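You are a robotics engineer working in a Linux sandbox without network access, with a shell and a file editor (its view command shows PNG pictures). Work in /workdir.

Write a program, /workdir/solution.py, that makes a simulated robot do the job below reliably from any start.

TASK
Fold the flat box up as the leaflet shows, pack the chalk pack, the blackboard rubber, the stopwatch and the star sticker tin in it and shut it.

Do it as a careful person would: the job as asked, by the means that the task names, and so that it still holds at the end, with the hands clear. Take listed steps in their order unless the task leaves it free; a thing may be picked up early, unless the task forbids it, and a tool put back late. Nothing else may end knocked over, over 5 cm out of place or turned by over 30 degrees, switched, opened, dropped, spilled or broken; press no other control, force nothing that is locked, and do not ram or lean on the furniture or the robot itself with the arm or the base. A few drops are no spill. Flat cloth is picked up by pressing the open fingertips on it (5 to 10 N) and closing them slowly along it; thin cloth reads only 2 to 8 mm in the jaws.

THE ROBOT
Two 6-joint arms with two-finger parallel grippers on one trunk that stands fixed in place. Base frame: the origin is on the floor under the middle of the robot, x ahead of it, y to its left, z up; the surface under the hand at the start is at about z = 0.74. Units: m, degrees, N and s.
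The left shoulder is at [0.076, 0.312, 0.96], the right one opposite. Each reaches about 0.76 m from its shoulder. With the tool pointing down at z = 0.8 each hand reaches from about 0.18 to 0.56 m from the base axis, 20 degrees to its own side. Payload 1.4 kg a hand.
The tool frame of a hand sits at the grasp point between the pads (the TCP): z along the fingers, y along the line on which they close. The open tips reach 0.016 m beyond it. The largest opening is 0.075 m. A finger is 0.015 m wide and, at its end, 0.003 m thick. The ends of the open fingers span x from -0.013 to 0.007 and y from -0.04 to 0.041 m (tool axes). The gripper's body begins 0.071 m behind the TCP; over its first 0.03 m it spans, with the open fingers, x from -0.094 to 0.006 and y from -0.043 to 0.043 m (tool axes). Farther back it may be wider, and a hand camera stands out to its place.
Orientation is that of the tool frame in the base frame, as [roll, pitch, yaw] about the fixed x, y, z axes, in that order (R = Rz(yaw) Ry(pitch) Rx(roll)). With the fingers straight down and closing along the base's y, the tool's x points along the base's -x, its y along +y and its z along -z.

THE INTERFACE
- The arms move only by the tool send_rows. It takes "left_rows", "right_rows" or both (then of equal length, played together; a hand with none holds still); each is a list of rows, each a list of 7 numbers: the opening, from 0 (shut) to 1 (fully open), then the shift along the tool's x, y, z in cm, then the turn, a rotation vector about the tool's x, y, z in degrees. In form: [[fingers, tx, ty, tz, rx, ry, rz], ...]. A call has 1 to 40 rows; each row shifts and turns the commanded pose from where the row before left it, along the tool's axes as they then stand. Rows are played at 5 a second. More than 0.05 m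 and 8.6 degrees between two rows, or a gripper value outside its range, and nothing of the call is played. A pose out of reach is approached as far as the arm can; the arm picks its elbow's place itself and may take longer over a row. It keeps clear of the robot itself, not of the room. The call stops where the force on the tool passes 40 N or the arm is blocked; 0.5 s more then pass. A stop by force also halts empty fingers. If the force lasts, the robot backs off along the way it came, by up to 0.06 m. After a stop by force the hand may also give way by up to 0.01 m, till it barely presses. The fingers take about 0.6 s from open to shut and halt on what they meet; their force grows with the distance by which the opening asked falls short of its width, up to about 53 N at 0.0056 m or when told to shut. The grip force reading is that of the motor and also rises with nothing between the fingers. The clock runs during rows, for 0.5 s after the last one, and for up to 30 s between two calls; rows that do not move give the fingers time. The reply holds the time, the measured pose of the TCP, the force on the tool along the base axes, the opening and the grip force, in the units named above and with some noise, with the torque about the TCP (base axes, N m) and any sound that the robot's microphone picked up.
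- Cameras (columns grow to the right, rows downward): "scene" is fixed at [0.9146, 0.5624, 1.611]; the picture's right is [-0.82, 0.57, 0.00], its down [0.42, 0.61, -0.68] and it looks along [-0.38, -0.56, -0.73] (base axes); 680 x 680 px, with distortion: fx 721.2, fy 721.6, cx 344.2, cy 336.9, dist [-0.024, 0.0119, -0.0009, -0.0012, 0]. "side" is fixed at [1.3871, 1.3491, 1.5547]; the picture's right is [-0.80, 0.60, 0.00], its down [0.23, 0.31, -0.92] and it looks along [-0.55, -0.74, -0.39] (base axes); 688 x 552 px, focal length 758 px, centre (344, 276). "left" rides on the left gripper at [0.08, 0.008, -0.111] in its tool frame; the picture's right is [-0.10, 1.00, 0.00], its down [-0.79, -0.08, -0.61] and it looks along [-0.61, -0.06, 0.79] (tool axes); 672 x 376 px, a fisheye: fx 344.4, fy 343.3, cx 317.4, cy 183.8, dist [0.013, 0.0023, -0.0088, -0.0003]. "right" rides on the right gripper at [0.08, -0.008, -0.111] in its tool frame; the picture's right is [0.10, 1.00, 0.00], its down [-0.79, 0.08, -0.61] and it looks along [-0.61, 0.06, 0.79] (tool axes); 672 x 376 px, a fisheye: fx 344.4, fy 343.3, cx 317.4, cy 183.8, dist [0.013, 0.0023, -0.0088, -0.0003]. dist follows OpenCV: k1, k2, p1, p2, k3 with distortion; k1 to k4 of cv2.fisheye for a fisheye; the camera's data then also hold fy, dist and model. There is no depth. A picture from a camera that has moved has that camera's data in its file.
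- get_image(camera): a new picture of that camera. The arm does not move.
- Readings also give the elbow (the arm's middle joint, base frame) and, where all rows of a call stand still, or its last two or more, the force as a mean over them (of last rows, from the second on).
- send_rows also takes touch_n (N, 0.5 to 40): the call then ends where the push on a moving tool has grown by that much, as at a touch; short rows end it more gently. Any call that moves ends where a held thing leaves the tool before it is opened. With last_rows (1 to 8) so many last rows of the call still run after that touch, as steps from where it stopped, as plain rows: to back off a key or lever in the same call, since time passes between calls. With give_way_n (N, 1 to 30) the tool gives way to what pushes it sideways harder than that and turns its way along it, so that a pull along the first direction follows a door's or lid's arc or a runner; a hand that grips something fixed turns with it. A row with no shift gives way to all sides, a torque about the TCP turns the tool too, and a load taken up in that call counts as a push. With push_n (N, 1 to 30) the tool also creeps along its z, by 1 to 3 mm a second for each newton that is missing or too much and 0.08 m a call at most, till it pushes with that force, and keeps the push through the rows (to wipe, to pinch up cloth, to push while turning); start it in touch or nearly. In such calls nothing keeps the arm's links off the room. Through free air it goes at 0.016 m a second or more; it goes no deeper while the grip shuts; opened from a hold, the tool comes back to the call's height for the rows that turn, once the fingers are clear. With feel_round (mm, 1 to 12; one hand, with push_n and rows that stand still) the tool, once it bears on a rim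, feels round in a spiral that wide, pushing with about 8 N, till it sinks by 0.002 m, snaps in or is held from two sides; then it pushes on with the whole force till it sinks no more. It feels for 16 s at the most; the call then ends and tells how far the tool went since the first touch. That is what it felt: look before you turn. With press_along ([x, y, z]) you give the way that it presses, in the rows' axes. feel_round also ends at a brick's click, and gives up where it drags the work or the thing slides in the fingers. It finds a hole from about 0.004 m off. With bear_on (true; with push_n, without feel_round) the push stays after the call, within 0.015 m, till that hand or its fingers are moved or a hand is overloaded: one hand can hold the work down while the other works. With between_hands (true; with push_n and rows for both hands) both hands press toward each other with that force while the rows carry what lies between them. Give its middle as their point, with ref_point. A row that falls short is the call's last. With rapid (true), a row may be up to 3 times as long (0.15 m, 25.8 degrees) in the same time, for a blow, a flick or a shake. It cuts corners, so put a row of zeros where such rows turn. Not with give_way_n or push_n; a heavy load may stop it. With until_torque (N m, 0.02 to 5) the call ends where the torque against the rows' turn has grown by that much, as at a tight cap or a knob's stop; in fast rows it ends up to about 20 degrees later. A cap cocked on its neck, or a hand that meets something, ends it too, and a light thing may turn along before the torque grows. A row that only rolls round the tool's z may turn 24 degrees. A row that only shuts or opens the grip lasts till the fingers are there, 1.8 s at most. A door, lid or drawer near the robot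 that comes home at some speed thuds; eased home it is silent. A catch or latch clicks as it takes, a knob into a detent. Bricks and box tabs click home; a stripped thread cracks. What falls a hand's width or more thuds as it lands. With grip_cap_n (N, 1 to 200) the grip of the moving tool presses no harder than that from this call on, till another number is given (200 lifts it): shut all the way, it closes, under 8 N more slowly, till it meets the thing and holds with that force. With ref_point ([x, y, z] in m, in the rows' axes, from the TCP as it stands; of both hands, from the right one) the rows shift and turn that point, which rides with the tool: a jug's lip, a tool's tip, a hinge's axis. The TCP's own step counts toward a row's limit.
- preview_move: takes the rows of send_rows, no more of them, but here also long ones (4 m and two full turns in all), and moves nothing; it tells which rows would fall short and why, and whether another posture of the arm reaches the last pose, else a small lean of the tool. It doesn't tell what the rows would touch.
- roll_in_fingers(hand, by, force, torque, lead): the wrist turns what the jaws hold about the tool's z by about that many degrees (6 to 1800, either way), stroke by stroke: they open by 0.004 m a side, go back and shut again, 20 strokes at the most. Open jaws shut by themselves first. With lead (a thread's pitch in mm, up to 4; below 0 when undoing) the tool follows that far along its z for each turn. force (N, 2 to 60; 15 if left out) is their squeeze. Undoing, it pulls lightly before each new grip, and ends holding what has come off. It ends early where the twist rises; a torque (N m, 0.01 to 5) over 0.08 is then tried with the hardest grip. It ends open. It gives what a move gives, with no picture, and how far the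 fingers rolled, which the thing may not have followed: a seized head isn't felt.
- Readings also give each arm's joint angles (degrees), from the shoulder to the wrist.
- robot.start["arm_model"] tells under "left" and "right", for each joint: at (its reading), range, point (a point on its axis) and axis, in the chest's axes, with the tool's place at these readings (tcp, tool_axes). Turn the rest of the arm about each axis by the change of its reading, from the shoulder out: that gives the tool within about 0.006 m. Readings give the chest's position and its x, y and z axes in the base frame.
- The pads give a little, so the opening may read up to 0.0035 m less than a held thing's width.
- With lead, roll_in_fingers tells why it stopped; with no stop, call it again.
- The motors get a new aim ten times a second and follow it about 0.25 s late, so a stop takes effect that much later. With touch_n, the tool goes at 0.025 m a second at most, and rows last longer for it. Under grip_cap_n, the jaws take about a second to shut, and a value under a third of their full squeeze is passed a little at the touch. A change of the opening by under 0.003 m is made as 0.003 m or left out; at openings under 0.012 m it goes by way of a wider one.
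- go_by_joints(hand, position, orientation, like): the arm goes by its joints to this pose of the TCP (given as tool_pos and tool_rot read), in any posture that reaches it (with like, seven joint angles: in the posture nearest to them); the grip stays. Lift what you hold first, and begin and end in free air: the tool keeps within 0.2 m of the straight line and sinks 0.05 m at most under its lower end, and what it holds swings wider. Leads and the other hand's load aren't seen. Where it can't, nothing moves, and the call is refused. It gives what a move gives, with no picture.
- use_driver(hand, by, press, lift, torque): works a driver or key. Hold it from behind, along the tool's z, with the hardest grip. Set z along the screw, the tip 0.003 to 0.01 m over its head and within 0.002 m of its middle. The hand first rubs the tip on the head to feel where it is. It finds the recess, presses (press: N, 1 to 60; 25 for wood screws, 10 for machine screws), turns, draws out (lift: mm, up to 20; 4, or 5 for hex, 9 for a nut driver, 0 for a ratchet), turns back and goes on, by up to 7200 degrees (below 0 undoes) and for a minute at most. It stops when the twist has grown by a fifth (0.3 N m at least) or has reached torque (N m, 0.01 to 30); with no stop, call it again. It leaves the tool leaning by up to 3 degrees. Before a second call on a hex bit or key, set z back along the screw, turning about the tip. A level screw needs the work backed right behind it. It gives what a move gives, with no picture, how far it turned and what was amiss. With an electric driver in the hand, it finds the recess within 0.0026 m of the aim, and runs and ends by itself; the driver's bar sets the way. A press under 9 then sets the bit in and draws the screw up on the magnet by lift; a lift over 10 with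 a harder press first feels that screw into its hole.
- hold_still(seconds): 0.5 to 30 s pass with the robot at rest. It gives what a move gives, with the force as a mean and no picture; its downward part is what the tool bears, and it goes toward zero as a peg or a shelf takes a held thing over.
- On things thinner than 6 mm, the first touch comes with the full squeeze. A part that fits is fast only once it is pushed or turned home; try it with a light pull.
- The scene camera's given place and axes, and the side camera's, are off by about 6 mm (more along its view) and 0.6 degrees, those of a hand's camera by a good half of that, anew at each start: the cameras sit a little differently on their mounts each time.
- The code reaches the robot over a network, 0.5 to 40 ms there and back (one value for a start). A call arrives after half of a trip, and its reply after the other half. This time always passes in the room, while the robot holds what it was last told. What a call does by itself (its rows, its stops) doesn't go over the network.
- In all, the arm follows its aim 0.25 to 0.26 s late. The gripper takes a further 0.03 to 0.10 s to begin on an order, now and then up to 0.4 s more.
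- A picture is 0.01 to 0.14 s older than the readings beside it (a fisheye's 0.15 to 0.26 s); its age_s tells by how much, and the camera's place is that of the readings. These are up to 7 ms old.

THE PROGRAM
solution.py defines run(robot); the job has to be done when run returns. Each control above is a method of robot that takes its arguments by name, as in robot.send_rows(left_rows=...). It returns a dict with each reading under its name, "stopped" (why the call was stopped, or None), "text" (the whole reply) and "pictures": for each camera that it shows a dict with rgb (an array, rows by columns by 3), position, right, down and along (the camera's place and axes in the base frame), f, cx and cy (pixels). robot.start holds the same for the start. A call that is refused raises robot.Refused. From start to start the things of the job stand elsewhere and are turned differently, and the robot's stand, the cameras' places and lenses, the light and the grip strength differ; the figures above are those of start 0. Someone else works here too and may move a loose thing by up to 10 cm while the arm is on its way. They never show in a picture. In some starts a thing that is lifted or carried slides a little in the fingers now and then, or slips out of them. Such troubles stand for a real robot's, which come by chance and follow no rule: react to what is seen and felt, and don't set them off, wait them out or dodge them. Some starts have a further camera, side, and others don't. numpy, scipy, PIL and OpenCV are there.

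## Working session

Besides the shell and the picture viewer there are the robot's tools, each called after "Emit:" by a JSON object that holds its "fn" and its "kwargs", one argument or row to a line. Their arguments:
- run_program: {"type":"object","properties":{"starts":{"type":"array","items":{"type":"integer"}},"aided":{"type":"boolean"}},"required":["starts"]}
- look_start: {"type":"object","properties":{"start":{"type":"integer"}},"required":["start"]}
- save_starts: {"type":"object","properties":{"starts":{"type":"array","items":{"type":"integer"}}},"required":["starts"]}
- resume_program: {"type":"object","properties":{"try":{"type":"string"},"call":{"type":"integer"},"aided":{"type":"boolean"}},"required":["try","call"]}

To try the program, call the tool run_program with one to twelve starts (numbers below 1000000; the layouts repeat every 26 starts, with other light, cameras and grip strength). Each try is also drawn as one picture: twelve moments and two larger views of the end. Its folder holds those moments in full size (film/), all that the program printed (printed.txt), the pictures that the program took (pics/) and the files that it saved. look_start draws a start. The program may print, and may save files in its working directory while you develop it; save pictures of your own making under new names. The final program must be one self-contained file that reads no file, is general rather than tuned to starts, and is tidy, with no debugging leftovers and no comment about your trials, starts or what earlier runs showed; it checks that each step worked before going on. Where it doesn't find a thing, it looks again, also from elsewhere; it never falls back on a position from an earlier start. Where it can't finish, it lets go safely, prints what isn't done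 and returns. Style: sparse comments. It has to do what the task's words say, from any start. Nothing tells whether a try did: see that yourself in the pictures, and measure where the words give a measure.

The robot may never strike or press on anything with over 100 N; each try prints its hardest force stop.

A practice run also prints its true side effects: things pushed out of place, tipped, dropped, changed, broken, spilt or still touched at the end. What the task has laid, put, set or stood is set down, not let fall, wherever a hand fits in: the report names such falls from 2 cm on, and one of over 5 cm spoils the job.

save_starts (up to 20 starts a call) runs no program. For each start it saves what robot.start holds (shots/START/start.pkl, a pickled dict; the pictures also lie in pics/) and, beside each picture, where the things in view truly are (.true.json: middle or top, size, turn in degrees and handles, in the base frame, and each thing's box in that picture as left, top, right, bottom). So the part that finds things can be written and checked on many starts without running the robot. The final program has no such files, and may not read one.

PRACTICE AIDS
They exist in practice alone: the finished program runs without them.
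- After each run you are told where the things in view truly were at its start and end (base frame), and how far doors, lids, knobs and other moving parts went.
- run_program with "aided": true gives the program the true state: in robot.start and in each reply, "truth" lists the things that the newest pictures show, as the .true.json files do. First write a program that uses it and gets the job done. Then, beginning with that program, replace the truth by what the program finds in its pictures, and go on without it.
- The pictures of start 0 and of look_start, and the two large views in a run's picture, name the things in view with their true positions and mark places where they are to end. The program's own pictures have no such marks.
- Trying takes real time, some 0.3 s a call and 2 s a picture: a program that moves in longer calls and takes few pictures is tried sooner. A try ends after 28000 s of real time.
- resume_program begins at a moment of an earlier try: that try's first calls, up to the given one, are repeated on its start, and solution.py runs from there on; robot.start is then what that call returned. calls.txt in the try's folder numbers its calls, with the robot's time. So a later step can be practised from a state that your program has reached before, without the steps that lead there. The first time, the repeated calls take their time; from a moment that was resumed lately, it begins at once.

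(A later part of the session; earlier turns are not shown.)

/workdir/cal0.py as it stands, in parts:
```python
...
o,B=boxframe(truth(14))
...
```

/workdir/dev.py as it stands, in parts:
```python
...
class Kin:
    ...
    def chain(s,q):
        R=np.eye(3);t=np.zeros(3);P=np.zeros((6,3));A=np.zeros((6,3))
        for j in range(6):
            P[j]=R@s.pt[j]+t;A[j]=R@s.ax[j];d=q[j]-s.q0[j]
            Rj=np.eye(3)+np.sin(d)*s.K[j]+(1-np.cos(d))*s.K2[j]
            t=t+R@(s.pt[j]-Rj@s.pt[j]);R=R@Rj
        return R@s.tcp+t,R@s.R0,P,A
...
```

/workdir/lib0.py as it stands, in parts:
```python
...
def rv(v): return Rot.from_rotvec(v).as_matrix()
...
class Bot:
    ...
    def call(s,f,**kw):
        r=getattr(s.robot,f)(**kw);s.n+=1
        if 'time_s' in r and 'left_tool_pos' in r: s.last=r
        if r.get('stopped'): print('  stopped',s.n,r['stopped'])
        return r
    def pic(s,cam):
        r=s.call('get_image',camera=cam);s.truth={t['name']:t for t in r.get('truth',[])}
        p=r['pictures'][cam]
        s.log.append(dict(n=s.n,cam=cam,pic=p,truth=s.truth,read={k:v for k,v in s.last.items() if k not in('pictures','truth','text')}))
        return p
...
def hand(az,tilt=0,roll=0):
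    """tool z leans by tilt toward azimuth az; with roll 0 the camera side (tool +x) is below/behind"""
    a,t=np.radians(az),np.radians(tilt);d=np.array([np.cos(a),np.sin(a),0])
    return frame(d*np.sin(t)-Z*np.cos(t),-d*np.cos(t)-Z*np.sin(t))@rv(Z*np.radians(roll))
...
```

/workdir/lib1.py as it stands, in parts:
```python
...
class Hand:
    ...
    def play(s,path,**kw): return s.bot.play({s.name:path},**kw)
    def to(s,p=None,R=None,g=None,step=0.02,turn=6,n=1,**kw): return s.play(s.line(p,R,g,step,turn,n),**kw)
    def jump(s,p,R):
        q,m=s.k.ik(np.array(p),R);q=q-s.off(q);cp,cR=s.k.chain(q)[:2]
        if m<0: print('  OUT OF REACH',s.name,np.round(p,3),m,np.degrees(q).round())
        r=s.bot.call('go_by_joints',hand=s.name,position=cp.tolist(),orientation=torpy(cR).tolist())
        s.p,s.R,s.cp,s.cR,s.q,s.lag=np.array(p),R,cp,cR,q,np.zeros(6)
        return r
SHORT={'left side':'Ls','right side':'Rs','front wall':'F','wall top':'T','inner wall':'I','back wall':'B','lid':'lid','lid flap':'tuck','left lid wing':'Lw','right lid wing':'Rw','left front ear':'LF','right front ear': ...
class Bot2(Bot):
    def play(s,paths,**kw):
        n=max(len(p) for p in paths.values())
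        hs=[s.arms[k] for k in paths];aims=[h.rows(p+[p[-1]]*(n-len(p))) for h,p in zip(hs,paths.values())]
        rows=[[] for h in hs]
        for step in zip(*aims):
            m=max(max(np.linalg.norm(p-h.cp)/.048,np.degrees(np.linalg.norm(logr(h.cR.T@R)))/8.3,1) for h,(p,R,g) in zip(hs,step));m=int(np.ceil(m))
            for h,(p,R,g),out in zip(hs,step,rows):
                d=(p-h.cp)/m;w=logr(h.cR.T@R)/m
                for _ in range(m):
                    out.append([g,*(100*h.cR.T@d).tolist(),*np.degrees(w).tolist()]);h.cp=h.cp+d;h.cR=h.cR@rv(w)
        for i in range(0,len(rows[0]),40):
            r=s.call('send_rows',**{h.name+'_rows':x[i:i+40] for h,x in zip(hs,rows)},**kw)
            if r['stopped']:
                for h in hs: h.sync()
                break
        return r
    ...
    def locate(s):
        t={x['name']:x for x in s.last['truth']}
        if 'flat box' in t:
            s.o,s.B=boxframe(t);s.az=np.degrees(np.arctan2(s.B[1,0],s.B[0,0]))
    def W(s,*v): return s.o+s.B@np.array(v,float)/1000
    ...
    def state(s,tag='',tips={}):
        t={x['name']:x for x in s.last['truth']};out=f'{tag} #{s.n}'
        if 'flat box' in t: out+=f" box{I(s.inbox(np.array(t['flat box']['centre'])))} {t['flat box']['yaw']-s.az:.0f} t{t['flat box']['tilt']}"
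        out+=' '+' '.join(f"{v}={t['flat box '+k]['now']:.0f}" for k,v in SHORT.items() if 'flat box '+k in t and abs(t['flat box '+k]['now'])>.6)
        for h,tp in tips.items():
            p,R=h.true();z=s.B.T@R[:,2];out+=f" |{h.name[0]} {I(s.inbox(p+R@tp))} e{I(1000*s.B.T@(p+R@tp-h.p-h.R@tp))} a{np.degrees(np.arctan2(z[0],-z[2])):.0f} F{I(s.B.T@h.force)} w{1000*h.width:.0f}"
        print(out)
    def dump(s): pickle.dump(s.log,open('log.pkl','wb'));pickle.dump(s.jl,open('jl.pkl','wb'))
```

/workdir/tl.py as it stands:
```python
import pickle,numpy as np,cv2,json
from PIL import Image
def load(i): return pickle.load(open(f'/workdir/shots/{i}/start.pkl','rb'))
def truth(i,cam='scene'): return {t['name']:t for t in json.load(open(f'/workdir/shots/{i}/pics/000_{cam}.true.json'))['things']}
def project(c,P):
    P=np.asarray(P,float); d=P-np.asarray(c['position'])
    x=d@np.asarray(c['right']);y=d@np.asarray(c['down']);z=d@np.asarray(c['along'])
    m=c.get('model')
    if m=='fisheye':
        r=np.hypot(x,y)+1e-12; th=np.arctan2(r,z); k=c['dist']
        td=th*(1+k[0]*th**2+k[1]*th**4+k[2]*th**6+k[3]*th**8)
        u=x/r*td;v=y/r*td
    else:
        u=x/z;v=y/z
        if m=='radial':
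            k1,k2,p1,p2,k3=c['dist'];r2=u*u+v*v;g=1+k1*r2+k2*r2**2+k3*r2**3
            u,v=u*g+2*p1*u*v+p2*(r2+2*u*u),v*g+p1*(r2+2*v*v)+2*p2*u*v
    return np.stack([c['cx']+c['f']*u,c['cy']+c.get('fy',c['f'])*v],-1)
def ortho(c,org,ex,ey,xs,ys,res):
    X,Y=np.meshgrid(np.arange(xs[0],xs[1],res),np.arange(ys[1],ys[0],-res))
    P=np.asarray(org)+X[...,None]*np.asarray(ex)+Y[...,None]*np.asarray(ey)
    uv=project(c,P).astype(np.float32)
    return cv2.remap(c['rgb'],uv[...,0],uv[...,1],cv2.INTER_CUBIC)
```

View /workdir/v/a.png

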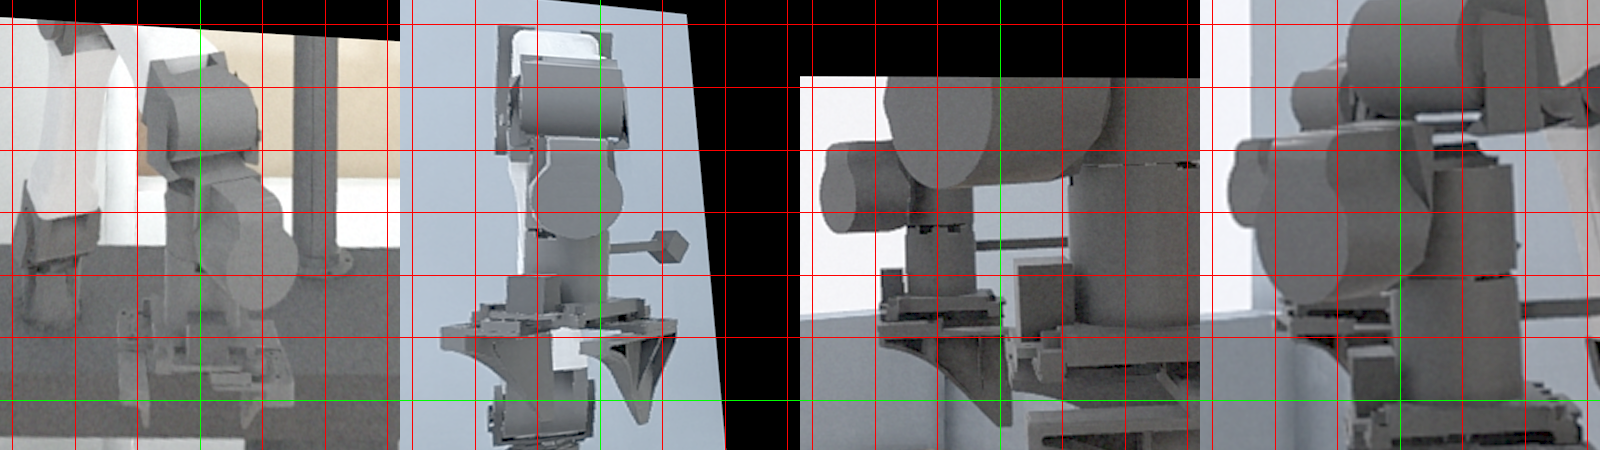

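```bash
cd /workdir
python3 - <<'E'
s=open('lib1.py').read()
s=s.replace("""            r=s.call('send_rows',**{h.name+'_rows':x[i:i+40] for h,x in zip(hs,rows)},**kw)
""","""            arg={h.name+'_rows':x[i:i+40] for h,x in zip(hs,rows)}
            if len(arg[hs[0].name+'_rows'])>0:
                t=s.call('preview_move',**arg)['text']
                if 'short' in t: print('  SHORT',t[t.index('('):][:110],t[:40])
            r=s.call('send_rows',**arg,**kw)
""")
s+='''
TIP=np.array([0,0,.0145])
def ori(b,a,t=0,flip=0): return rv(-b.B[:,1]*np.radians(a))@hand(b.az+90,t,180*flip)
def pose(b,p,Rm,w=0,F=(0,0,0),side=0,g=None):
    t=TIP+np.array([0,1,0])*np.sign(Rm[:,1]@b.B[:,0])*side*w/2000
    return (b.W(*p)-Rm@t,Rm,(w if g is None else g)/75,b.B@np.array(F,float),t)
def ang(b,k): return {x['name']:x for x in b.last['truth']}.get('flat box '+k,{'now':np.nan})['now']
'''
open('lib1.py','w').write(s)
E
cat > e3.py <<'E'
from functools import partial
def run(robot):
    np.set_printoptions(suppress=True)
    b=Bot2(robot,14);L,R=b.L,b.R;P=partial(pose,b);O=partial(ori,b)
    try:
        L.jump([.3,.3,.93],hand(0))
        R.jump(*P((0,40,60),O(0),75)[:2])
        for N,d,tw in ((4,25,0),(10,25,0),(6,0,8)):
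            R.play([P((0,40,z),O(0),75) for z in (40,20,12,7,4,3)]+[P((0,40,3),O(0),75,(0,0,-N))]*2);b.state('press %d'%N,{R:TIP})
            R.play([P((d*k/6,40+d*k/6,3),rv(Z*np.radians(tw*k/6))@O(0),75,(N*.35*(d>0),N*.35*(d>0),-N)) for k in range(1,7)]);b.state('drag',{R:TIP})
            R.play([P((d,40+d,z),rv(Z*np.radians(tw))@O(0),75) for z in (3,10,30)]);b.state('up');b.locate()
        YY=30;RL=O(0,20)
        R.to(R.p+.04*Z);R.jump(*P((165,YY,70),O(0),75,side=1)[:2])
        L.jump(*P((-120,0,60),RL)[:2])
        b.play({'left':[P((-120,0,z),RL) for z in (50,40,30,20,12,7,4,3)]+[P((-120,0,3),RL,F=(0,0,-N)) for N in (8,16,24)],
                'right':[P((158,YY,z),O(0),75,side=1) for z in (60,50,40,30,20,12,7,4,2,0)]+[P((158,YY,0),O(0),75,(0,0,-3),1)]})
        tr=P((0,0,0),O(0),75,side=1)[4]
        st=lambda tag:b.state(tag,{R:tr})
        R.play([P((x,YY,0),O(-2),75,(-S,0,-4),1) for x,S in ((156,2),(154,4),(152,7),(151,10),(151,12))]);st('push')
        def arc(th,a,S,d=0,v0=-1.5,w=75,g=None,side=1):
            t=np.radians(th);u=np.array([np.cos(t),0,np.sin(t)]);v=np.array([-np.sin(t),0,np.cos(t)])
            return P(np.array([-101.5,YY,1.4])+(252.3-d)*u+v0*v,O(a),w,-S*u+1.5*v*(S>0),side,g)
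        for t0 in (0,20,40):
            R.play([arc(th,min(th*.5,8),12) for th in np.arange(t0+2,t0+21,2)]);st('lift')
        for t0 in (60,46):
            R.play([arc(th,8,10) for th in np.arange(t0-2,t0-15,-2)]);st('lower')
        R.play([arc(32,8,S) for S in (6,3,0)]+[arc(32,5,0,-10),arc(32,0,0,-25)]);st('free')
        R.play([arc(32,-45*k/8,0,-25,-1.5-30*k/8) for k in range(1,9)]+[arc(32,-45,0,d,-2-(35-d)*.23,side=0) for d in (-15,0,15,30)]);st('around')
        R.play([arc(32+13*k/6,-45,0,33,0,w,w*(w>3),0) for k,w in enumerate((65,52,39,26,13,3,3))]);tr=TIP;st('grip')
        b.pic('right');b.pic('scene')
        L.play([P((-120,0,3),RL,F=(0,0,-N)) for N in (14,7,0)]+[P((-120-z*.6,0,z),RL) for z in (10,25,45,70,100,130)]);st('Lfree')
        def fold(th,al,N,g=0):
            t=np.radians(th);a=np.radians(al)
            return P(np.array([-101.5+203*np.cos(t)+16*np.cos(a),YY,1.4+203*np.sin(t)+16*np.sin(a)]),O(al-90),0,(0,0,-N),0,g)
        R.play([fold(t,45+(45-t)*25/45,0) for t in range(40,-1,-5)]+[fold(0,70,8)]);st('down')
        al=70
        for top in (80,100,110,120,130):
            R.play([fold(0,a,8) for a in np.arange(al+5,top+1,5)]);st('fold %d'%top);al=top-25
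            R.play([fold(0,a,8) for a in np.arange(top-5,al-1,-5)]+[fold(0,al,0,g) for g in (0,0,15,30,30)]);st('rest')
            R.play([fold(0,al,0,g) for g in (20,10,0,0,0)]+[fold(0,al,8)])
        b.pic('right');b.pic('scene')
    finally: b.dump()
E
cat lib0.py kin0.py lib1.py e3.py > solution.py; cat mock.py | head -40; python3 mock.py 14 2>&1 | grep -E "OUT|MOCK|Error|line" | head -20
```

```text
import sys,runpy,pickle,numpy as np,os
from tl import load,truth
from dev import *
class Mock:
    class Refused(Exception): pass
    def __init__(s,n):
        s.start=load(n);t={}
        for c in('side','left','right','scene'): t.update(truth(n,c))
        s.start['truth']=list(t.values());s.k={h:Kin(s.start,h) for h in('left','right')};s.st={}
        for h in s.k: s.st[h]=[np.array(s.start[h+'_tool_pos']),rpy(s.start[h+'_tool_rot']),np.radians(s.start[h+'_joint angles'])[JOINTS],1]
        s.t=0
    def reply(s):
        r=dict(s.start);r['time_s']=s.t
        for h,(p,R,q,g) in s.st.items():
            r[h+'_tool_pos']=p.tolist();r[h+'_tool_rot']=torpy(R).tolist();r[h+'_joint angles']=np.insert(np.degrees(q),2,0).tolist();r[h+'_grip_width']=g*.075
        return r
    def send_rows(s,**kw):
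        for h in s.k:
            for row in kw.get(h+'_rows',[]):
                p,R,q,g=s.st[h];row=np.array(row);s.t+=.2
                assert np.linalg.norm(row[1:4])<=5 and np.linalg.norm(row[4:])<=8.6,row
                p=p+R@row[1:4]/100;R=R@rv(np.radians(row[4:]));s.st[h]=[p,R,s.k[h].ik(p,R,q)[0],row[0]]
        return s.reply()
    def go_by_joints(s,hand,position,orientation,**kw):
        p=np.array(position);R=rpy(orientation);s.st[hand][:3]=p,R,s.k[hand].ik(p,R)[0];return s.reply()
    def hold_still(s,**kw): return s.reply()
    def preview_move(s,**kw): return dict(text='',stopped=None)
    def get_image(s,camera): return dict(pictures=s.start['pictures'],truth=s.start['truth'])
if __name__=='__main__':
    m=Mock(int(sys.argv[1]));f=runpy.run_path('solution.py')['run'];os.makedirs('/tmp/mock',exist_ok=True);os.chdir('/tmp/mock');f(m);print('MOCK END',m.t)
  OUT OF REACH right [ 0.39  -0.128  0.964] -0.9437724233239241 [22. 34. 64. 89. 91. 63.]
  OUT OF REACH right [ 0.395 -0.122  0.968] -3.3269168185179256 [23. 36. 59. 91. 91. 63.]
  OUT OF REACH right [ 0.39  -0.128  0.964] -0.9471496706602749 [22. 34. 64. 89. 91. 63.]
MOCK END 56.20000000000026
```

```bash
cd /workdir; sed -i 's/arc(th,min(th\*.5,8),12)/arc(th,min(th*.5,8,(50-th)*.5),12)/; s/arc(th,8,10)/arc(th,min(8,(50-th)*.5),10)/' e3.py; cat lib0.py kin0.py lib1.py e3.py > solution.py; python3 mock.py 14 2>&1 | grep -E "OUT|MOCK|Error|line" | head -20
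```

```text
MOCK END 56.20000000000026
```

Emit:
{"fn": "run_program", "kwargs": {
  "starts": [14],
  "aided": true
}}

```text
start 14: the program ran to its end; ended at 82 s after 82 calls; force stops 0; side effects: none; picture: runs/019_start14/film.png
truly, at the start (base frame, m): flat box middle [0.364, -0.112, 0.741], turned -132.0 degrees; chalk pack middle [0.488, 0.113, 0.754], turned 51.0 degrees; flat box inside top [0.366, -0.113, 0.743], turned -132.0 degrees; blackboard rubber middle [0.558, 0.051, 0.754], turned 44.0 degrees; stopwatch middle [0.563, 0.197, 0.753], turned 58.0 degrees; star sticker tin middle [0.633, 0.132, 0.753], turned 33.0 degrees; flat box front wall middle [0.282, -0.038, 0.741], turned to -0.0 degrees (shut 90.0, open 0.0); flat box right side middle [0.28, -0.206, 0.741], turned to 0.0 degrees (shut 90.0, open 0.0); flat box wall top middle [0.261, -0.019, 0.741], turned to -0.0 degrees (shut 90.0, open 0.0); flat box left front ear middle [0.365, 0.057, 0.741], turned to -0.0 degrees (shut 90.0, open 0.0); flat box right front ear middle [0.196, -0.131, 0.741], turned to -0.0 degrees (shut 90.0, open 0.0); flat box inner wall middle [0.241, -0.001, 0.741], turned to -0.0 degrees (shut 90.0, open 0.0); flat box back wall middle [0.447, -0.187, 0.741], turned to -0.0 degrees (shut 90.0, open 0.0); flat box left side middle [0.449, -0.018, 0.741], turned to 0.0 degrees (shut 90.0, open 0.0); flat box right back ear middle [0.362, -0.28, 0.741], turned to 0.0 degrees (shut 90.0, open 0.0); desk things tray middle [0.558, 0.119, 0.746], turned 48.0 degrees
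truly, at the end (base frame, m): flat box middle [0.367, -0.153, 0.742], turned -133.0 degrees; chalk pack middle [0.488, 0.113, 0.754], turned 51.0 degrees; flat box inside top [0.368, -0.154, 0.743], turned -133.0 degrees; blackboard rubber middle [0.558, 0.051, 0.754], turned 44.0 degrees; stopwatch middle [0.563, 0.197, 0.753], turned 58.0 degrees; star sticker tin middle [0.633, 0.132, 0.753], turned 33.0 degrees; flat box right side middle [0.281, -0.246, 0.742], turned to 0.0 degrees (shut 90.0, open 0.0); flat box right back ear middle [0.363, -0.321, 0.742], turned to 1.2 degrees (shut 90.0, open 0.0); flat box back wall middle [0.448, -0.228, 0.741], turned to -0.0 degrees (shut 90.0, open 0.0); flat box right front ear middle [0.198, -0.17, 0.742], turned to 0.0 degrees (shut 90.0, open 0.0); flat box left side middle [0.452, -0.06, 0.745], turned to 8.6 degrees (shut 90.0, open 0.0); flat box front wall middle [0.285, -0.078, 0.742], turned to 0.5 degrees (shut 90.0, open 0.0); flat box right lid wing middle [0.45, -0.388, 0.742], turned to -0.0 degrees (shut 90.0, open 0.0); flat box left front ear middle [0.369, 0.016, 0.745], turned to 0.1 degrees (shut 90.0, open 0.0); flat box left back ear middle [0.533, -0.135, 0.745], turned to 0.4 degrees (shut 90.0, open 0.0); flat box wall top middle [0.264, -0.059, 0.742], turned to -0.1 degrees (shut 90.0, open 0.0)
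truly, parts that move: flat box front wall turns from 90 (shut) to 0 (open) degrees: -0 at the start, -0 to 2.6 on the way, 0.5 at the end; flat box right side turns from 90 (shut) to 0 (open) degrees: 0 at the start, 0 to 4.8 on the way, 0 at the end; flat box wall top turns from 90 (shut) to 0 (open) degrees: -0 at the start, -0.1 to -0 on the way, -0.1 at the end; flat box left front ear turns from 90 (shut) to 0 (open) degrees: -0 at the start, -0 to 0.1 on the way, 0.1 at the end; flat box right front ear turns from 90 (shut) to 0 (open) degrees: -0 at the start, -0 to -0 on the way, 0 at the end; flat box inner wall turns from 90 (shut) to 0 (open) degrees: -0 at the start, -0 to -0 on the way, -0 at the end; flat box back wall turns from 90 (shut) to 0 (open) degrees: -0 at the start, -0 to 5.6 on the way, -0 at the end; flat box left side turns from 90 (shut) to 0 (open) degrees: 0 at the start, 0 to 19.8 on the way, 8.6 at the end
press 4 #4 box(0,0,1) -0 t0  |r (2,40,2) e(2,0,-1) a0 F(3,-2,5) w75
drag #6 box(13,13,1) -0 t0  |r (27,65,2) e(2,0,-1) a0 F(-4,1,2) w75
up #8 box(13,13,2) -0 t0 
press 10 #10 box(0,0,1) -0 t0  |r (4,39,2) e(4,-1,-1) a1 F(2,-2,11) w75
drag #12 box(16,18,1) -0 t0  |r (28,66,2) e(3,1,-1) a0 F(-8,0,7) w75
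up #14 box(16,18,2) -0 t0 
press 6 #16 box(0,0,1) 0 t0  |r (3,39,2) e(3,-1,-1) a1 F(0,2,8) w75
drag #18 box(0,0,1) 0 t0  |r (3,43,2) e(3,3,-1) a0 F(3,0,6) w75
up #20 box(0,0,2) 0 t0 
push #28 box(0,0,2) 0 t0  |r (149,31,1) e(-2,1,1) a-2 F(10,2,0) w75
lift #30 box(-6,0,36) 0 t20 Ls=20 Rs=5 F=3 B=6 |r (131,31,89) e(-5,1,3) a7 F(11,-2,-1) w75
lift #32 box(0,0,7) 0 t3 Ls=3 |r (57,30,156) e(-35,-1,-6) a-2 F(1,0,-2) w75
lift #34 box(0,0,7) 0 t3 Ls=3 Lw=2 |r (1,32,203) e(-25,2,-16) a-8 F(6,-4,-3) w75
lower #36 box(0,0,7) 0 t3 Ls=3 Lw=2 |r (44,30,176) e(-31,0,-6) a-4 F(-5,3,0) w75
lower #38 box(0,0,7) 0 t3 Ls=3 |r (73,32,129) e(-40,2,-4) a-0 F(-2,0,2) w75
free #40 box(0,0,7) 0 t3 Ls=3 |r (135,29,148) e(1,-1,1) a0 F(-4,3,0) w75
around #42 box(0,0,7) 0 t3 Ls=3 |r (116,27,90) e(1,-3,0) a-45 F(1,0,3) w75
grip #44 box(0,0,7) 0 t3 Ls=3 |r (53,30,156) e(-1,0,-1) a-45 F(0,0,-3) w0
Lfree #48 box(-1,-1,2) -1 t0 Ls=9 RB=1 |r (53,30,156) e(-1,0,-1) a-45 F(0,0,-3) w0
down #50 box(-1,-1,2) -1 t0 Ls=9 RB=1 |r (118,28,6) e(12,-2,-10) a-17 F(2,-2,3) w0
fold 80 #52 box(-1,-1,2) -1 t0 Ls=9 RB=1 |r (118,26,7) e(13,-4,-10) a-7 F(3,-2,0) w0
rest #54 box(-1,-1,2) -1 t0 Ls=9 RB=1 |r (114,25,12) e(3,-5,-3) a-34 F(0,-1,0) w30
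fold 100 #58 box(-1,-1,2) -1 t0 Ls=9 RB=1 |r (103,30,7) e(4,0,-11) a12 F(3,-2,0) w0
rest #60 box(-1,-1,2) -1 t0 Ls=9 RB=1 |r (107,28,16) e(1,-2,0) a-14 F(-2,2,-2) w30
fold 110 #64 box(-1,-1,2) -1 t0 Ls=9 RB=1 |r (95,31,3) e(-1,1,-13) a21 F(4,-2,2) w0
rest #66 box(-1,-1,2) -1 t0 Ls=9 RB=1 |r (104,29,16) e(1,-1,-1) a-4 F(-2,2,-2) w30
fold 120 #70 box(-1,-1,1) -1 t0 Ls=9 RB=1 |r (91,31,3) e(-3,1,-12) a30 F(4,0,1) w0
rest #72 box(-1,-1,2) -1 t0 Ls=9 RB=1 |r (100,30,16) e(0,0,-1) a6 F(-2,1,-1) w30
fold 130 #76 box(-1,-1,1) -1 t0 Ls=9 RB=1 |r (91,31,2) e(-1,1,-11) a40 F(6,-2,4) w0
rest #78 box(-1,-1,2) -1 t0 Ls=9 RB=1 |r (97,30,15) e(-1,0,-2) a16 F(-2,1,-2) w30
```

```bash
cd /workdir
python3 - <<'E'
s=open('e3.py').read()
a=s.index("        L.jump([.3,.3,.93]");c=s.index("        R.play([arc(32+13*k/6")
s=s[:a]+'''        L.jump([.3,.3,.93],hand(0))
        R.jump(*P((0,40,60),O(0),75)[:2])
        N=8
        R.play([P((0,40,z),O(0),75) for z in (40,20,12,7,4,3)]+[P((0,40,3),O(0),75,(0,0,-N))]*2);b.state('press %d'%N,{R:TIP})
        for k0 in (0,10):
            R.play([P((k*2,40+k*2.5,3),O(0),75,(2,2,-N)) for k in range(k0+1,k0+11)]);b.state('drag',{R:TIP})
        R.play([P((40,90,z),O(0),75) for z in (3,10,30,60)]);b.state('up');b.locate()
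        YY=30;RL=O(0,25)
        R.jump(*P((165,YY,70),O(0),75,side=1)[:2])
        L.jump(*P((-120,0,60),RL)[:2])
        b.play({'left':[P((-120,0,z),RL) for z in (50,40,30,20,12,7,4,3)]+[P((-120,0,3),RL,F=(0,0,-N)) for N in (8,16,22)],
                'right':[P((158,YY,z),O(0),75,side=1) for z in (60,50,40,30,20,12,7,4,2,0)]+[P((158,YY,0),O(0),75,(0,0,-3),1)]})
        tr=P((0,0,0),O(0),75,side=1)[4]
        st=lambda tag:b.state(tag,{R:tr})
        R.play([P((x,YY,0),O(-2),75,(-S,0,-4),1) for x,S in ((156,2),(154,4),(152,7),(151,9))]);st('push')
        def arc(th,a,S,d=0,v0=-1.5,w=75,g=None,side=1):
            t=np.radians(th);u=np.array([np.cos(t),0,np.sin(t)]);v=np.array([-np.sin(t),0,np.cos(t)])
            return P(np.array([-101.5,YY,1.4])+(252.3-d)*u+v0*v,O(a),w,-S*u+1.5*v*(S>0),side,g)
        R.play([arc(th,min(th*.7,20),9) for th in (2,6,12,19,26,33,38)]);st('lift')
        R.play([arc(th,min(th*.7,20),S) for th,S in ((33,9),(27,9),(21,8),(16,6),(13,3))]+[arc(12,3,0,-8),arc(10,-3,0,-20)]);st('free')
        R.play([P((175,YY,z),O(a),75,side=1) for z,a in ((40,-9),(32,-15),(24,-21),(14,-25),(6,-25),(2,-25))]+[P((x,YY,2),O(-25),75,side=1) for x in (165,155,145,135)]);st('hook')
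        for t0 in (0,20,40):
            R.play([arc(th,-25,0,18+th*.2,-1.5-18*np.cos(np.radians(25+th))) for th in np.arange(t0+4,t0+21,4)]);st('lift2')
        R.play([arc(60,-30,0,33,0,w,w*(w>3)) for w in (65,52,39,26,13,3,3)]);tr=TIP;st('grip')
'''+s[s.index("        b.pic('right');b.pic('scene')\n        L.play"):]
s=s.replace("[fold(t,45+(45-t)*25/45,0) for t in range(40,-1,-5)]","[fold(t,60+(60-t)/6,0) for t in range(55,-1,-5)]")
s=s.replace("        al=70\n","        al=70\n        if ang(b,'right side')<30: return\n")
open('e3.py','w').write(s)
E
cat lib0.py kin0.py lib1.py e3.py > solution.py; python3 mock.py 14 2>&1 | grep -E "OUT|MOCK|Error|line" | head -20
```

```text
MOCK END 25.199999999999942
```

Emit:
{"fn": "run_program", "kwargs": {
  "starts": [14],
  "aided": true
}}

```text
start 14: the program ran to its end; ended at 91 s after 68 calls; force stops 0; side effects: desk box right side is still touched; picture: runs/020_start14/film.png
truly, at the start (base frame, m): flat box middle [0.364, -0.112, 0.741], turned -132.0 degrees; chalk pack middle [0.488, 0.113, 0.754], turned 51.0 degrees; flat box inside top [0.366, -0.113, 0.743], turned -132.0 degrees; blackboard rubber middle [0.558, 0.051, 0.754], turned 44.0 degrees; stopwatch middle [0.563, 0.197, 0.753], turned 58.0 degrees; star sticker tin middle [0.633, 0.132, 0.753], turned 33.0 degrees; flat box front wall middle [0.282, -0.038, 0.741], turned to -0.0 degrees (shut 90.0, open 0.0); flat box right side middle [0.28, -0.206, 0.741], turned to 0.0 degrees (shut 90.0, open 0.0); flat box wall top middle [0.261, -0.019, 0.741], turned to -0.0 degrees (shut 90.0, open 0.0); flat box left front ear middle [0.365, 0.057, 0.741], turned to -0.0 degrees (shut 90.0, open 0.0); flat box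 right front ear middle [0.196, -0.131, 0.741], turned to -0.0 degrees (shut 90.0, open 0.0); flat box inner wall middle [0.241, -0.001, 0.741], turned to -0.0 degrees (shut 90.0, open 0.0); flat box back wall middle [0.447, -0.187, 0.741], turned to -0.0 degrees (shut 90.0, open 0.0); flat box left side middle [0.449, -0.018, 0.741], turned to 0.0 degrees (shut 90.0, open 0.0); flat box right back ear middle [0.362, -0.28, 0.741], turned to 0.0 degrees (shut 90.0, open 0.0); desk things tray middle [0.558, 0.119, 0.746], turned 48.0 degrees
truly, at the end (base frame, m): flat box middle [0.378, -0.158, 0.741], turned -132.0 degrees; chalk pack middle [0.488, 0.113, 0.754], turned 51.0 degrees; flat box inside top [0.38, -0.159, 0.743], turned -132.0 degrees; blackboard rubber middle [0.558, 0.051, 0.754], turned 44.0 degrees; stopwatch middle [0.563, 0.197, 0.753], turned 58.0 degrees; star sticker tin middle [0.633, 0.132, 0.753], turned 33.0 degrees; flat box right side middle [0.314, -0.229, 0.766], turned to 102.9 degrees (shut 90.0, open 0.0); flat box right back ear middle [0.395, -0.305, 0.766], turned to -2.5 degrees (shut 90.0, open 0.0); flat box back wall middle [0.461, -0.233, 0.743], turned to 2.6 degrees (shut 90.0, open 0.0); flat box right front ear middle [0.231, -0.154, 0.765], turned to -0.0 degrees (shut 90.0, open 0.0); flat box left side middle [0.461, -0.067, 0.753], turned to 27.2 degrees (shut 90.0, open 0.0); flat box front wall middle [0.296, -0.083, 0.742], turned to 0.2 degrees (shut 90.0, open 0.0); flat box left front ear middle [0.378, 0.009, 0.753], turned to 0.8 degrees (shut 90.0, open 0.0); flat box wall top middle [0.275, -0.065, 0.742], turned to -0.0 degrees (shut 90.0, open 0.0); flat box left back ear middle [0.543, -0.141, 0.753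], turned to 0.5 degrees (shut 90.0, open 0.0); flat box right lid wing middle [0.464, -0.392, 0.744], turned to 0.0 degrees (shut 90.0, open 0.0)
truly, parts that move: flat box front wall turns from 90 (shut) to 0 (open) degrees: -0 at the start, -0 to 2.8 on the way, 0.2 at the end; flat box right side turns from 90 (shut) to 0 (open) degrees: 0 at the start, 0 to 127.9 on the way, 102.9 at the end; flat box wall top turns from 90 (shut) to 0 (open) degrees: -0 at the start, -0 to -0 on the way, -0 at the end; flat box left front ear turns from 90 (shut) to 0 (open) degrees: -0 at the start, -0 to 1.2 on the way, 0.8 at the end; flat box right front ear turns from 90 (shut) to 0 (open) degrees: -0 at the start, -0 to -0 on the way, -0 at the end; flat box inner wall turns from 90 (shut) to 0 (open) degrees: -0 at the start, -0 to -0 on the way, -0 at the end; flat box back wall turns from 90 (shut) to 0 (open) degrees: -0 at the start, -0 to 21.4 on the way, 2.6 at the end; flat box left side turns from 90 (shut) to 0 (open) degrees: 0 at the start, 0 to 56 on the way, 27.2 at the end
press 8 #4 box(0,0,1) -0 t0  |r (3,41,1) e(3,1,-2) a0 F(0,1,9) w75
drag #6 box(14,16,1) -0 t0  |r (22,63,2) e(2,-2,-1) a0 F(-4,-1,8) w75
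drag #8 box(29,37,1) -0 t0  |r (42,89,2) e(2,-1,-1) a0 F(-7,0,5) w75
up #10 box(29,37,2) -0 t0 
push #16 box(0,0,2) 0 t0  |r (150,30,0) e(-1,0,0) a-2 F(10,0,2) w75
lift #18 box(-21,-1,62) 0 t37 Ls=36 Rs=5 F=2 B=11 |r (95,28,153) e(-3,-2,-2) a20 F(12,-2,0) w75
free #20 box(0,0,6) 0 t3 Ls=2 Rs=1 F=1 |r (167,29,48) e(0,-1,1) a-3 F(-4,4,-3) w75
hook #22 box(0,0,6) 0 t3 Ls=2 Rs=1 F=1 |r (171,26,0) e(36,-4,-1) a-16 F(13,0,16) w75
lift2 #24 box(-4,0,28) 0 t15 Ls=15 Rs=1 F=2 B=4 |r (141,26,60) e(21,-4,-7) a-20 F(6,1,-3) w75
lift2 #26 box(-18,0,60) 0 t35 Ls=35 Rs=4 F=3 B=10 |r (98,24,133) e(20,-6,-7) a-21 F(5,-3,-1) w75
lift2 #28 box(-42,-1,84) -1 t54 Ls=53 Rs=10 F=2 B=21 |r (32,25,185) e(20,-5,-8) a-21 F(9,-4,-3) w75
grip #30 box(-46,-1,87) -2 t56 Ls=56 Rs=6 F=2 B=21 LF=1 |r (19,25,186) e(12,-5,-7) a-27 F(-1,3,1) w2
Lfree #34 box(-62,0,98) -1 t52 Ls=34 Rs=7 F=1 B=8 LF=1 |r (10,26,191) e(3,-4,-1) a-30 F(-1,3,0) w2
down #36 box(-2,1,1) -2 t0 Ls=28 Rs=69 F=1 B=5 LF=1 |r (110,25,14) e(3,-5,-2) a-19 F(1,4,8) w2
fold 80 #38 box(-2,1,1) -2 t0 Ls=28 Rs=79 F=1 B=4 LF=1 RB=-1 |r (107,25,15) e(3,-5,-2) a-10 F(3,-2,7) w2
rest #40 box(-10,2,1) -2 t0 Ls=28 Rs=38 F=1 B=4 LF=1 RB=-1 |r (111,26,12) e(0,-4,-2) a-35 F(0,0,3) w30
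fold 100 #44 box(-15,0,1) -1 t0 Ls=28 Rs=96 B=3 LF=1 RB=-3 |r (88,26,22) e(-11,-4,5) a7 F(2,-2,11) w2
rest #46 box(-22,2,1) -1 t0 Ls=28 Rs=47 B=4 LF=1 RB=-2 |r (105,28,19) e(-1,-2,2) a-15 F(-2,2,-2) w30
fold 110 #50 box(-20,5,1) -1 t0 Ls=28 Rs=104 B=3 LF=1 RB=-3 |r (79,31,25) e(-17,1,9) a16 F(0,-1,12) w3
rest #52 box(-26,5,1) -1 t0 Ls=28 Rs=52 B=3 LF=1 RB=-2 |r (100,29,22) e(-3,-1,5) a-6 F(-2,1,1) w30
fold 120 #56 box(-22,7,1) 0 t0 Ls=27 Rs=114 B=3 LF=1 RB=-4 |r (72,33,22) e(-22,3,6) a25 F(0,-2,13) w3
rest #58 box(-22,5,1) -1 t0 Ls=27 Rs=57 B=3 LF=1 RB=-2 |r (98,30,19) e(-2,0,2) a4 F(-2,1,0) w30
fold 130 #62 box(-7,6,1) -1 t0 Ls=27 Rs=128 B=3 LF=1 RB=-4 |r (83,31,17) e(-8,1,3) a38 F(4,-3,11) w3
rest #64 box(-15,6,2) -1 t0 Ls=27 Rs=70 B=3 LF=1 RB=-1 |r (98,28,20) e(1,-2,3) a15 F(-2,1,0) w30
```

```bash
cd /workdir
cat > e3.py <<'E'
from functools import partial
def run(robot):
    np.set_printoptions(suppress=True)
    b=Bot2(robot,14);L,R=b.L,b.R;P=partial(pose,b);O=partial(ori,b)
    try:
        R.to(g=1,n=4);R.to(R.p+.1*Z,O(0));b.state('free');b.call('hold_still',seconds=8);b.state('later');b.locate()
        def push(sx,al,h,F=0,a=0):
            t=np.radians(al);r=49.3 if al<90 else 49.3-h;u=np.array([sx*np.cos(t),0,np.sin(t)]);v=np.array([-sx*np.sin(t),0,np.cos(t)])
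            p=np.array([sx*101.5,20,1.4])+r*u-v*4.5-Z*h*(al<90)
            return P(p,O(a),0,F*v)
        RL=O(-15,25)
        L.jump(*P((-45,-40,90),RL)[:2]);R.jump(*P((150,20,90),O(-10))[:2])
        b.play({'left':[P((-45,-40,z),RL) for z in (70,50,30,20,12,7,4,3)]+[P((-45,-40,3),RL,F=(0,0,-N)) for N in (8,16,24)],'right':[P((150,20,z),O(-10)) for z in (70,50,35)]})
        st=lambda tag:b.state(tag+' T%.2f'%(np.array(b.last['right_torque'])@b.B[:,1]),{R:TIP})
        for top,hold in ((120,0),(120,12),(140,0),(150,0),(160,0),(170,0),(180,0)):
            a0=ang(b,'right side')
            R.play([P((150,20,35),O(-10))]+[push(1,a,14,min(8,(a-a0)/6),-10) for a in np.linspace(a0,top,int((top-a0)/7))]);st('top %d'%top)
            if hold: b.call('hold_still',seconds=hold);st('held')
            R.play([push(1,a,14,max(0,min(8,(a-top/2)/6)),-10) for a in np.arange(top-10,top/2-5,-10)]+[P((150,20,35),O(-10))]);b.state('rest')
        b.pic('scene')
    finally: b.dump()
E
cat lib0.py kin0.py lib1.py e3.py > solution.py; python3 mock.py 14 2>&1 | grep -E "OUT|MOCK|Error|line" | head -20
```

```text
  OUT OF REACH right [ 0.316 -0.108  1.037] -2.9224695285631777 [29. 16. 73. 91. 88. 63.]
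  OUT OF REACH right [ 0.316 -0.108  1.052] -6.205896081577578 [29. 16. 70. 94. 88. 69.]
MOCK END 50.20000000000017
```

Emit:
{"fn": "resume_program", "kwargs": {
  "try": "020_start14",
  "call": 66,
  "aided": true
}}

```text
start 14: the program ran to its end; ended at 155 s after 39 calls; force stops 0; side effects: desk box is still touched; picture: runs/021_start14/film.png
truly, at the start (base frame, m): flat box middle [0.364, -0.112, 0.741], turned -132.0 degrees; chalk pack middle [0.488, 0.113, 0.754], turned 51.0 degrees; flat box inside top [0.366, -0.113, 0.743], turned -132.0 degrees; blackboard rubber middle [0.558, 0.051, 0.754], turned 44.0 degrees; stopwatch middle [0.563, 0.197, 0.753], turned 58.0 degrees; star sticker tin middle [0.633, 0.132, 0.753], turned 33.0 degrees; flat box front wall middle [0.282, -0.038, 0.741], turned to -0.0 degrees (shut 90.0, open 0.0); flat box right side middle [0.28, -0.206, 0.741], turned to 0.0 degrees (shut 90.0, open 0.0); flat box wall top middle [0.261, -0.019, 0.741], turned to -0.0 degrees (shut 90.0, open 0.0); flat box left front ear middle [0.365, 0.057, 0.741], turned to -0.0 degrees (shut 90.0, open 0.0); flat box right front ear middle [0.196, -0.131, 0.741], turned to -0.0 degrees (shut 90.0, open 0.0); flat box inner wall middle [0.241, -0.001, 0.741], turned to -0.0 degrees (shut 90.0, open 0.0); flat box back wall middle [0.447, -0.187, 0.741], turned to -0.0 degrees (shut 90.0, open 0.0); flat box left side middle [0.449, -0.018, 0.741], turned to 0.0 degrees (shut 90.0, open 0.0); flat box right back ear middle [0.362, -0.28, 0.741], turned to 0.0 degrees (shut 90.0, open 0.0); desk things tray middle [0.558, 0.119, 0.746], turned 48.0 degrees
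truly, at the end (base frame, m): flat box middle [0.386, -0.151, 0.741], turned -133.0 degrees; chalk pack middle [0.488, 0.113, 0.754], turned 51.0 degrees; flat box inside top [0.388, -0.153, 0.743], turned -133.0 degrees; blackboard rubber middle [0.558, 0.051, 0.754], turned 44.0 degrees; stopwatch middle [0.563, 0.197, 0.753], turned 58.0 degrees; star sticker tin middle [0.633, 0.132, 0.753], turned 33.0 degrees; flat box right side middle [0.317, -0.227, 0.766], turned to 86.3 degrees (shut 90.0, open 0.0); flat box front wall middle [0.304, -0.076, 0.742], turned to 0.1 degrees (shut 90.0, open 0.0); flat box left side middle [0.47, -0.06, 0.753], turned to 27.2 degrees (shut 90.0, open 0.0); flat box right back ear middle [0.39, -0.308, 0.765], turned to -21.9 degrees (shut 90.0, open 0.0); flat box wall top middle [0.284, -0.057, 0.742], turned to -0.0 degrees (shut 90.0, open 0.0); flat box left front ear middle [0.387, 0.015, 0.753], turned to 0.8 degrees (shut 90.0, open 0.0); flat box inner wall middle [0.264, -0.039, 0.742], turned to 0.0 degrees (shut 90.0, open 0.0); flat box right front ear middle [0.228, -0.161, 0.765], turned to -21.9 degrees (shut 90.0, open 0.0); flat box back wall middle [0.468, -0.227, 0.742], turned to 2.2 degrees (shut 90.0, open 0.0); flat box left back ear middle [0.551, -0.135, 0.753], turned to 0.4 degrees (shut 90.0, open 0.0)
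truly, parts that move: flat box front wall turns from 90 (shut) to 0 (open) degrees: -0 at the start, -0 to 2.8 on the way, 0.1 at the end; flat box right side turns from 90 (shut) to 0 (open) degrees: 0 at the start, 0 to 150.2 on the way, 86.3 at the end; flat box wall top turns from 90 (shut) to 0 (open) degrees: -0 at the start, -0 to -0 on the way, -0 at the end; flat box left front ear turns from 90 (shut) to 0 (open) degrees: -0 at the start, -0 to 1.2 on the way, 0.8 at the end; flat box right front ear turns from 90 (shut) to 0 (open) degrees: -0 at the start, -37.9 to -0 on the way, -21.9 at the end; flat box inner wall turns from 90 (shut) to 0 (open) degrees: -0 at the start, -0 to -0 on the way, 0 at the end; flat box back wall turns from 90 (shut) to 0 (open) degrees: -0 at the start, -0 to 21.4 on the way, 2.2 at the end; flat box left side turns from 90 (shut) to 0 (open) degrees: 0 at the start, 0 to 56 on the way, 27.2 at the end
free #4 box(-10,2,1) -1 t0 Ls=27 Rs=64 B=3 LF=1 RB=-2
later #5 box(-10,2,1) -1 t0 Ls=27 Rs=64 B=3 LF=1 RB=-2
top 120 T-0.01 #11 box(0,0,1) -1 t0 Ls=27 Rs=122 B=3 LF=1 RB=-4 |r (86,19,34) e(-2,-1,0) a-10 F(8,-3,2) w0
rest #13 box(0,0,1) -1 t0 Ls=27 Rs=66 B=2 LF=1 RB=-1
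top 120 T0.01 #15 box(0,0,1) -1 t0 Ls=27 Rs=126 B=2 LF=1 RB=-3 |r (82,20,34) e(-6,0,0) a-11 F(7,-2,1) w0
held T0.04 #16 box(-1,-1,1) -1 t0 Ls=27 Rs=126 B=2 LF=1 RB=-3 |r (81,20,34) e(-6,0,0) a-11 F(6,-1,2) w0
rest #18 box(-1,-1,1) -1 t0 Ls=27 Rs=74 B=2 LF=1 RB=-1
top 140 T0.04 #20 box(-1,-1,1) -1 t0 Ls=27 Rs=136 B=2 LF=1 RF=-3 RB=-4 |r (77,19,28) e(-1,-1,1) a-10 F(8,-3,6) w0
rest #22 box(-1,-1,1) -1 t0 Ls=27 Rs=77 B=2 LF=1 RF=-1 RB=-1
top 150 T-0.11 #24 box(-1,-1,1) -1 t0 Ls=27 Rs=139 B=2 LF=1 RF=-8 RB=-8 |r (76,19,26) e(3,-1,3) a-9 F(7,-1,11) w0
rest #26 box(-1,-1,1) -1 t0 Ls=27 Rs=79 B=2 LF=1 RF=-1 RB=-1
top 160 T-0.16 #28 box(-1,-1,1) -1 t0 Ls=27 Rs=142 B=2 LF=1 RF=-15 RB=-15 |r (75,20,24) e(5,0,6) a-9 F(7,-2,14) w0
rest #30 box(-1,-1,1) -1 t0 Ls=27 Rs=81 B=2 LF=1 RF=-4 RB=-4
top 170 T-0.13 #32 box(-1,-1,1) -1 t0 Ls=27 Rs=146 B=2 LF=1 RF=-23 RB=-23 |r (73,20,22) e(6,0,10) a-9 F(6,-1,17) w0
rest #34 box(-1,-1,1) -1 t0 Ls=27 Rs=83 B=2 LF=1 RF=-10 RB=-10
top 180 T-0.09 #36 box(-1,-1,1) -1 t0 Ls=27 Rs=150 B=2 LF=1 RF=-36 RB=-36 |r (71,20,20) e(5,0,14) a-9 F(6,0,22) w0
rest #38 box(-1,-1,1) -1 t0 Ls=27 Rs=86 B=2 LF=1 RF=-22 RB=-22
```

```bash
cd /workdir
python3 - <<'E'
from dev import *
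import pickle
np.set_printoptions(suppress=True,precision=4)
for n in (14,3):
  s=pickle.load(open(f'shots/{n}/start.pkl','rb'))
  for h in('right','left'):
    k=Kin(s,h);p,R,P,A=k.chain(np.radians([0,0,90,0,90,0]));print(h);print(np.hstack([P,A]));print(p,R.ravel())
E
```

```text
right
[[ 0.06   -0.3001  0.9191  0.      0.      1.    ]
 [ 0.08   -0.3001  0.96    0.      1.      0.    ]
 [ 0.0801 -0.3001  1.224   0.      1.     -0.    ]
 [ 0.325  -0.3001  1.284   0.      1.     -0.    ]
 [ 0.399  -0.3001  1.3236 -0.      0.     -1.    ]
 [ 0.4343 -0.3001  1.284   1.      0.0001 -0.    ]]
[ 0.5653 -0.3001  1.24  ] [-0.     -0.0001  1.     -0.      1.      0.0001 -1.     -0.     -0.    ]
left
[[ 0.06    0.2999  0.9191  0.      0.     -1.    ]
 [ 0.08    0.2999  0.96    0.      1.      0.    ]
 [ 0.08    0.2999  1.224   0.      1.     -0.    ]
 [ 0.325   0.2999  1.284   0.      1.     -0.    ]
 [ 0.399   0.2999  1.3235 -0.      0.      1.    ]
 [ 0.4343  0.2999  1.284  -1.      0.0001 -0.    ]]
[0.5653 0.2999 1.24  ] [ 0.      0.0001  1.     -0.      1.     -0.0001 -1.     -0.      0.    ]
right
[[ 0.0599 -0.3     0.919   0.      0.      1.    ]
 [ 0.0799 -0.2999  0.9599  0.      1.      0.    ]
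 [ 0.08   -0.3     1.2239  0.      1.     -0.    ]
 [ 0.3249 -0.2999  1.2839  0.      1.     -0.    ]
 [ 0.399  -0.3     1.3234 -0.      0.     -1.    ]
 [ 0.4342 -0.3     1.2838  1.     -0.0001 -0.0001]]
[ 0.5653 -0.3     1.2398] [-0.0001  0.0001  1.     -0.      1.     -0.0001 -1.     -0.     -0.0001]
left
[[ 0.0599  0.3     0.919   0.      0.     -1.    ]
 [ 0.0799  0.3     0.9599 -0.      1.      0.    ]
 [ 0.0799  0.3     1.2239 -0.      1.     -0.    ]
 [ 0.3249  0.3     1.2839 -0.      1.     -0.    ]
 [ 0.399   0.3     1.3235  0.      0.0001  1.    ]
 [ 0.4342  0.3001  1.2839 -1.     -0.0001  0.    ]]
[0.5652 0.3    1.24  ] [-0.     -0.0001  1.     -0.0001  1.      0.0001 -1.     -0.0001 -0.    ]
```

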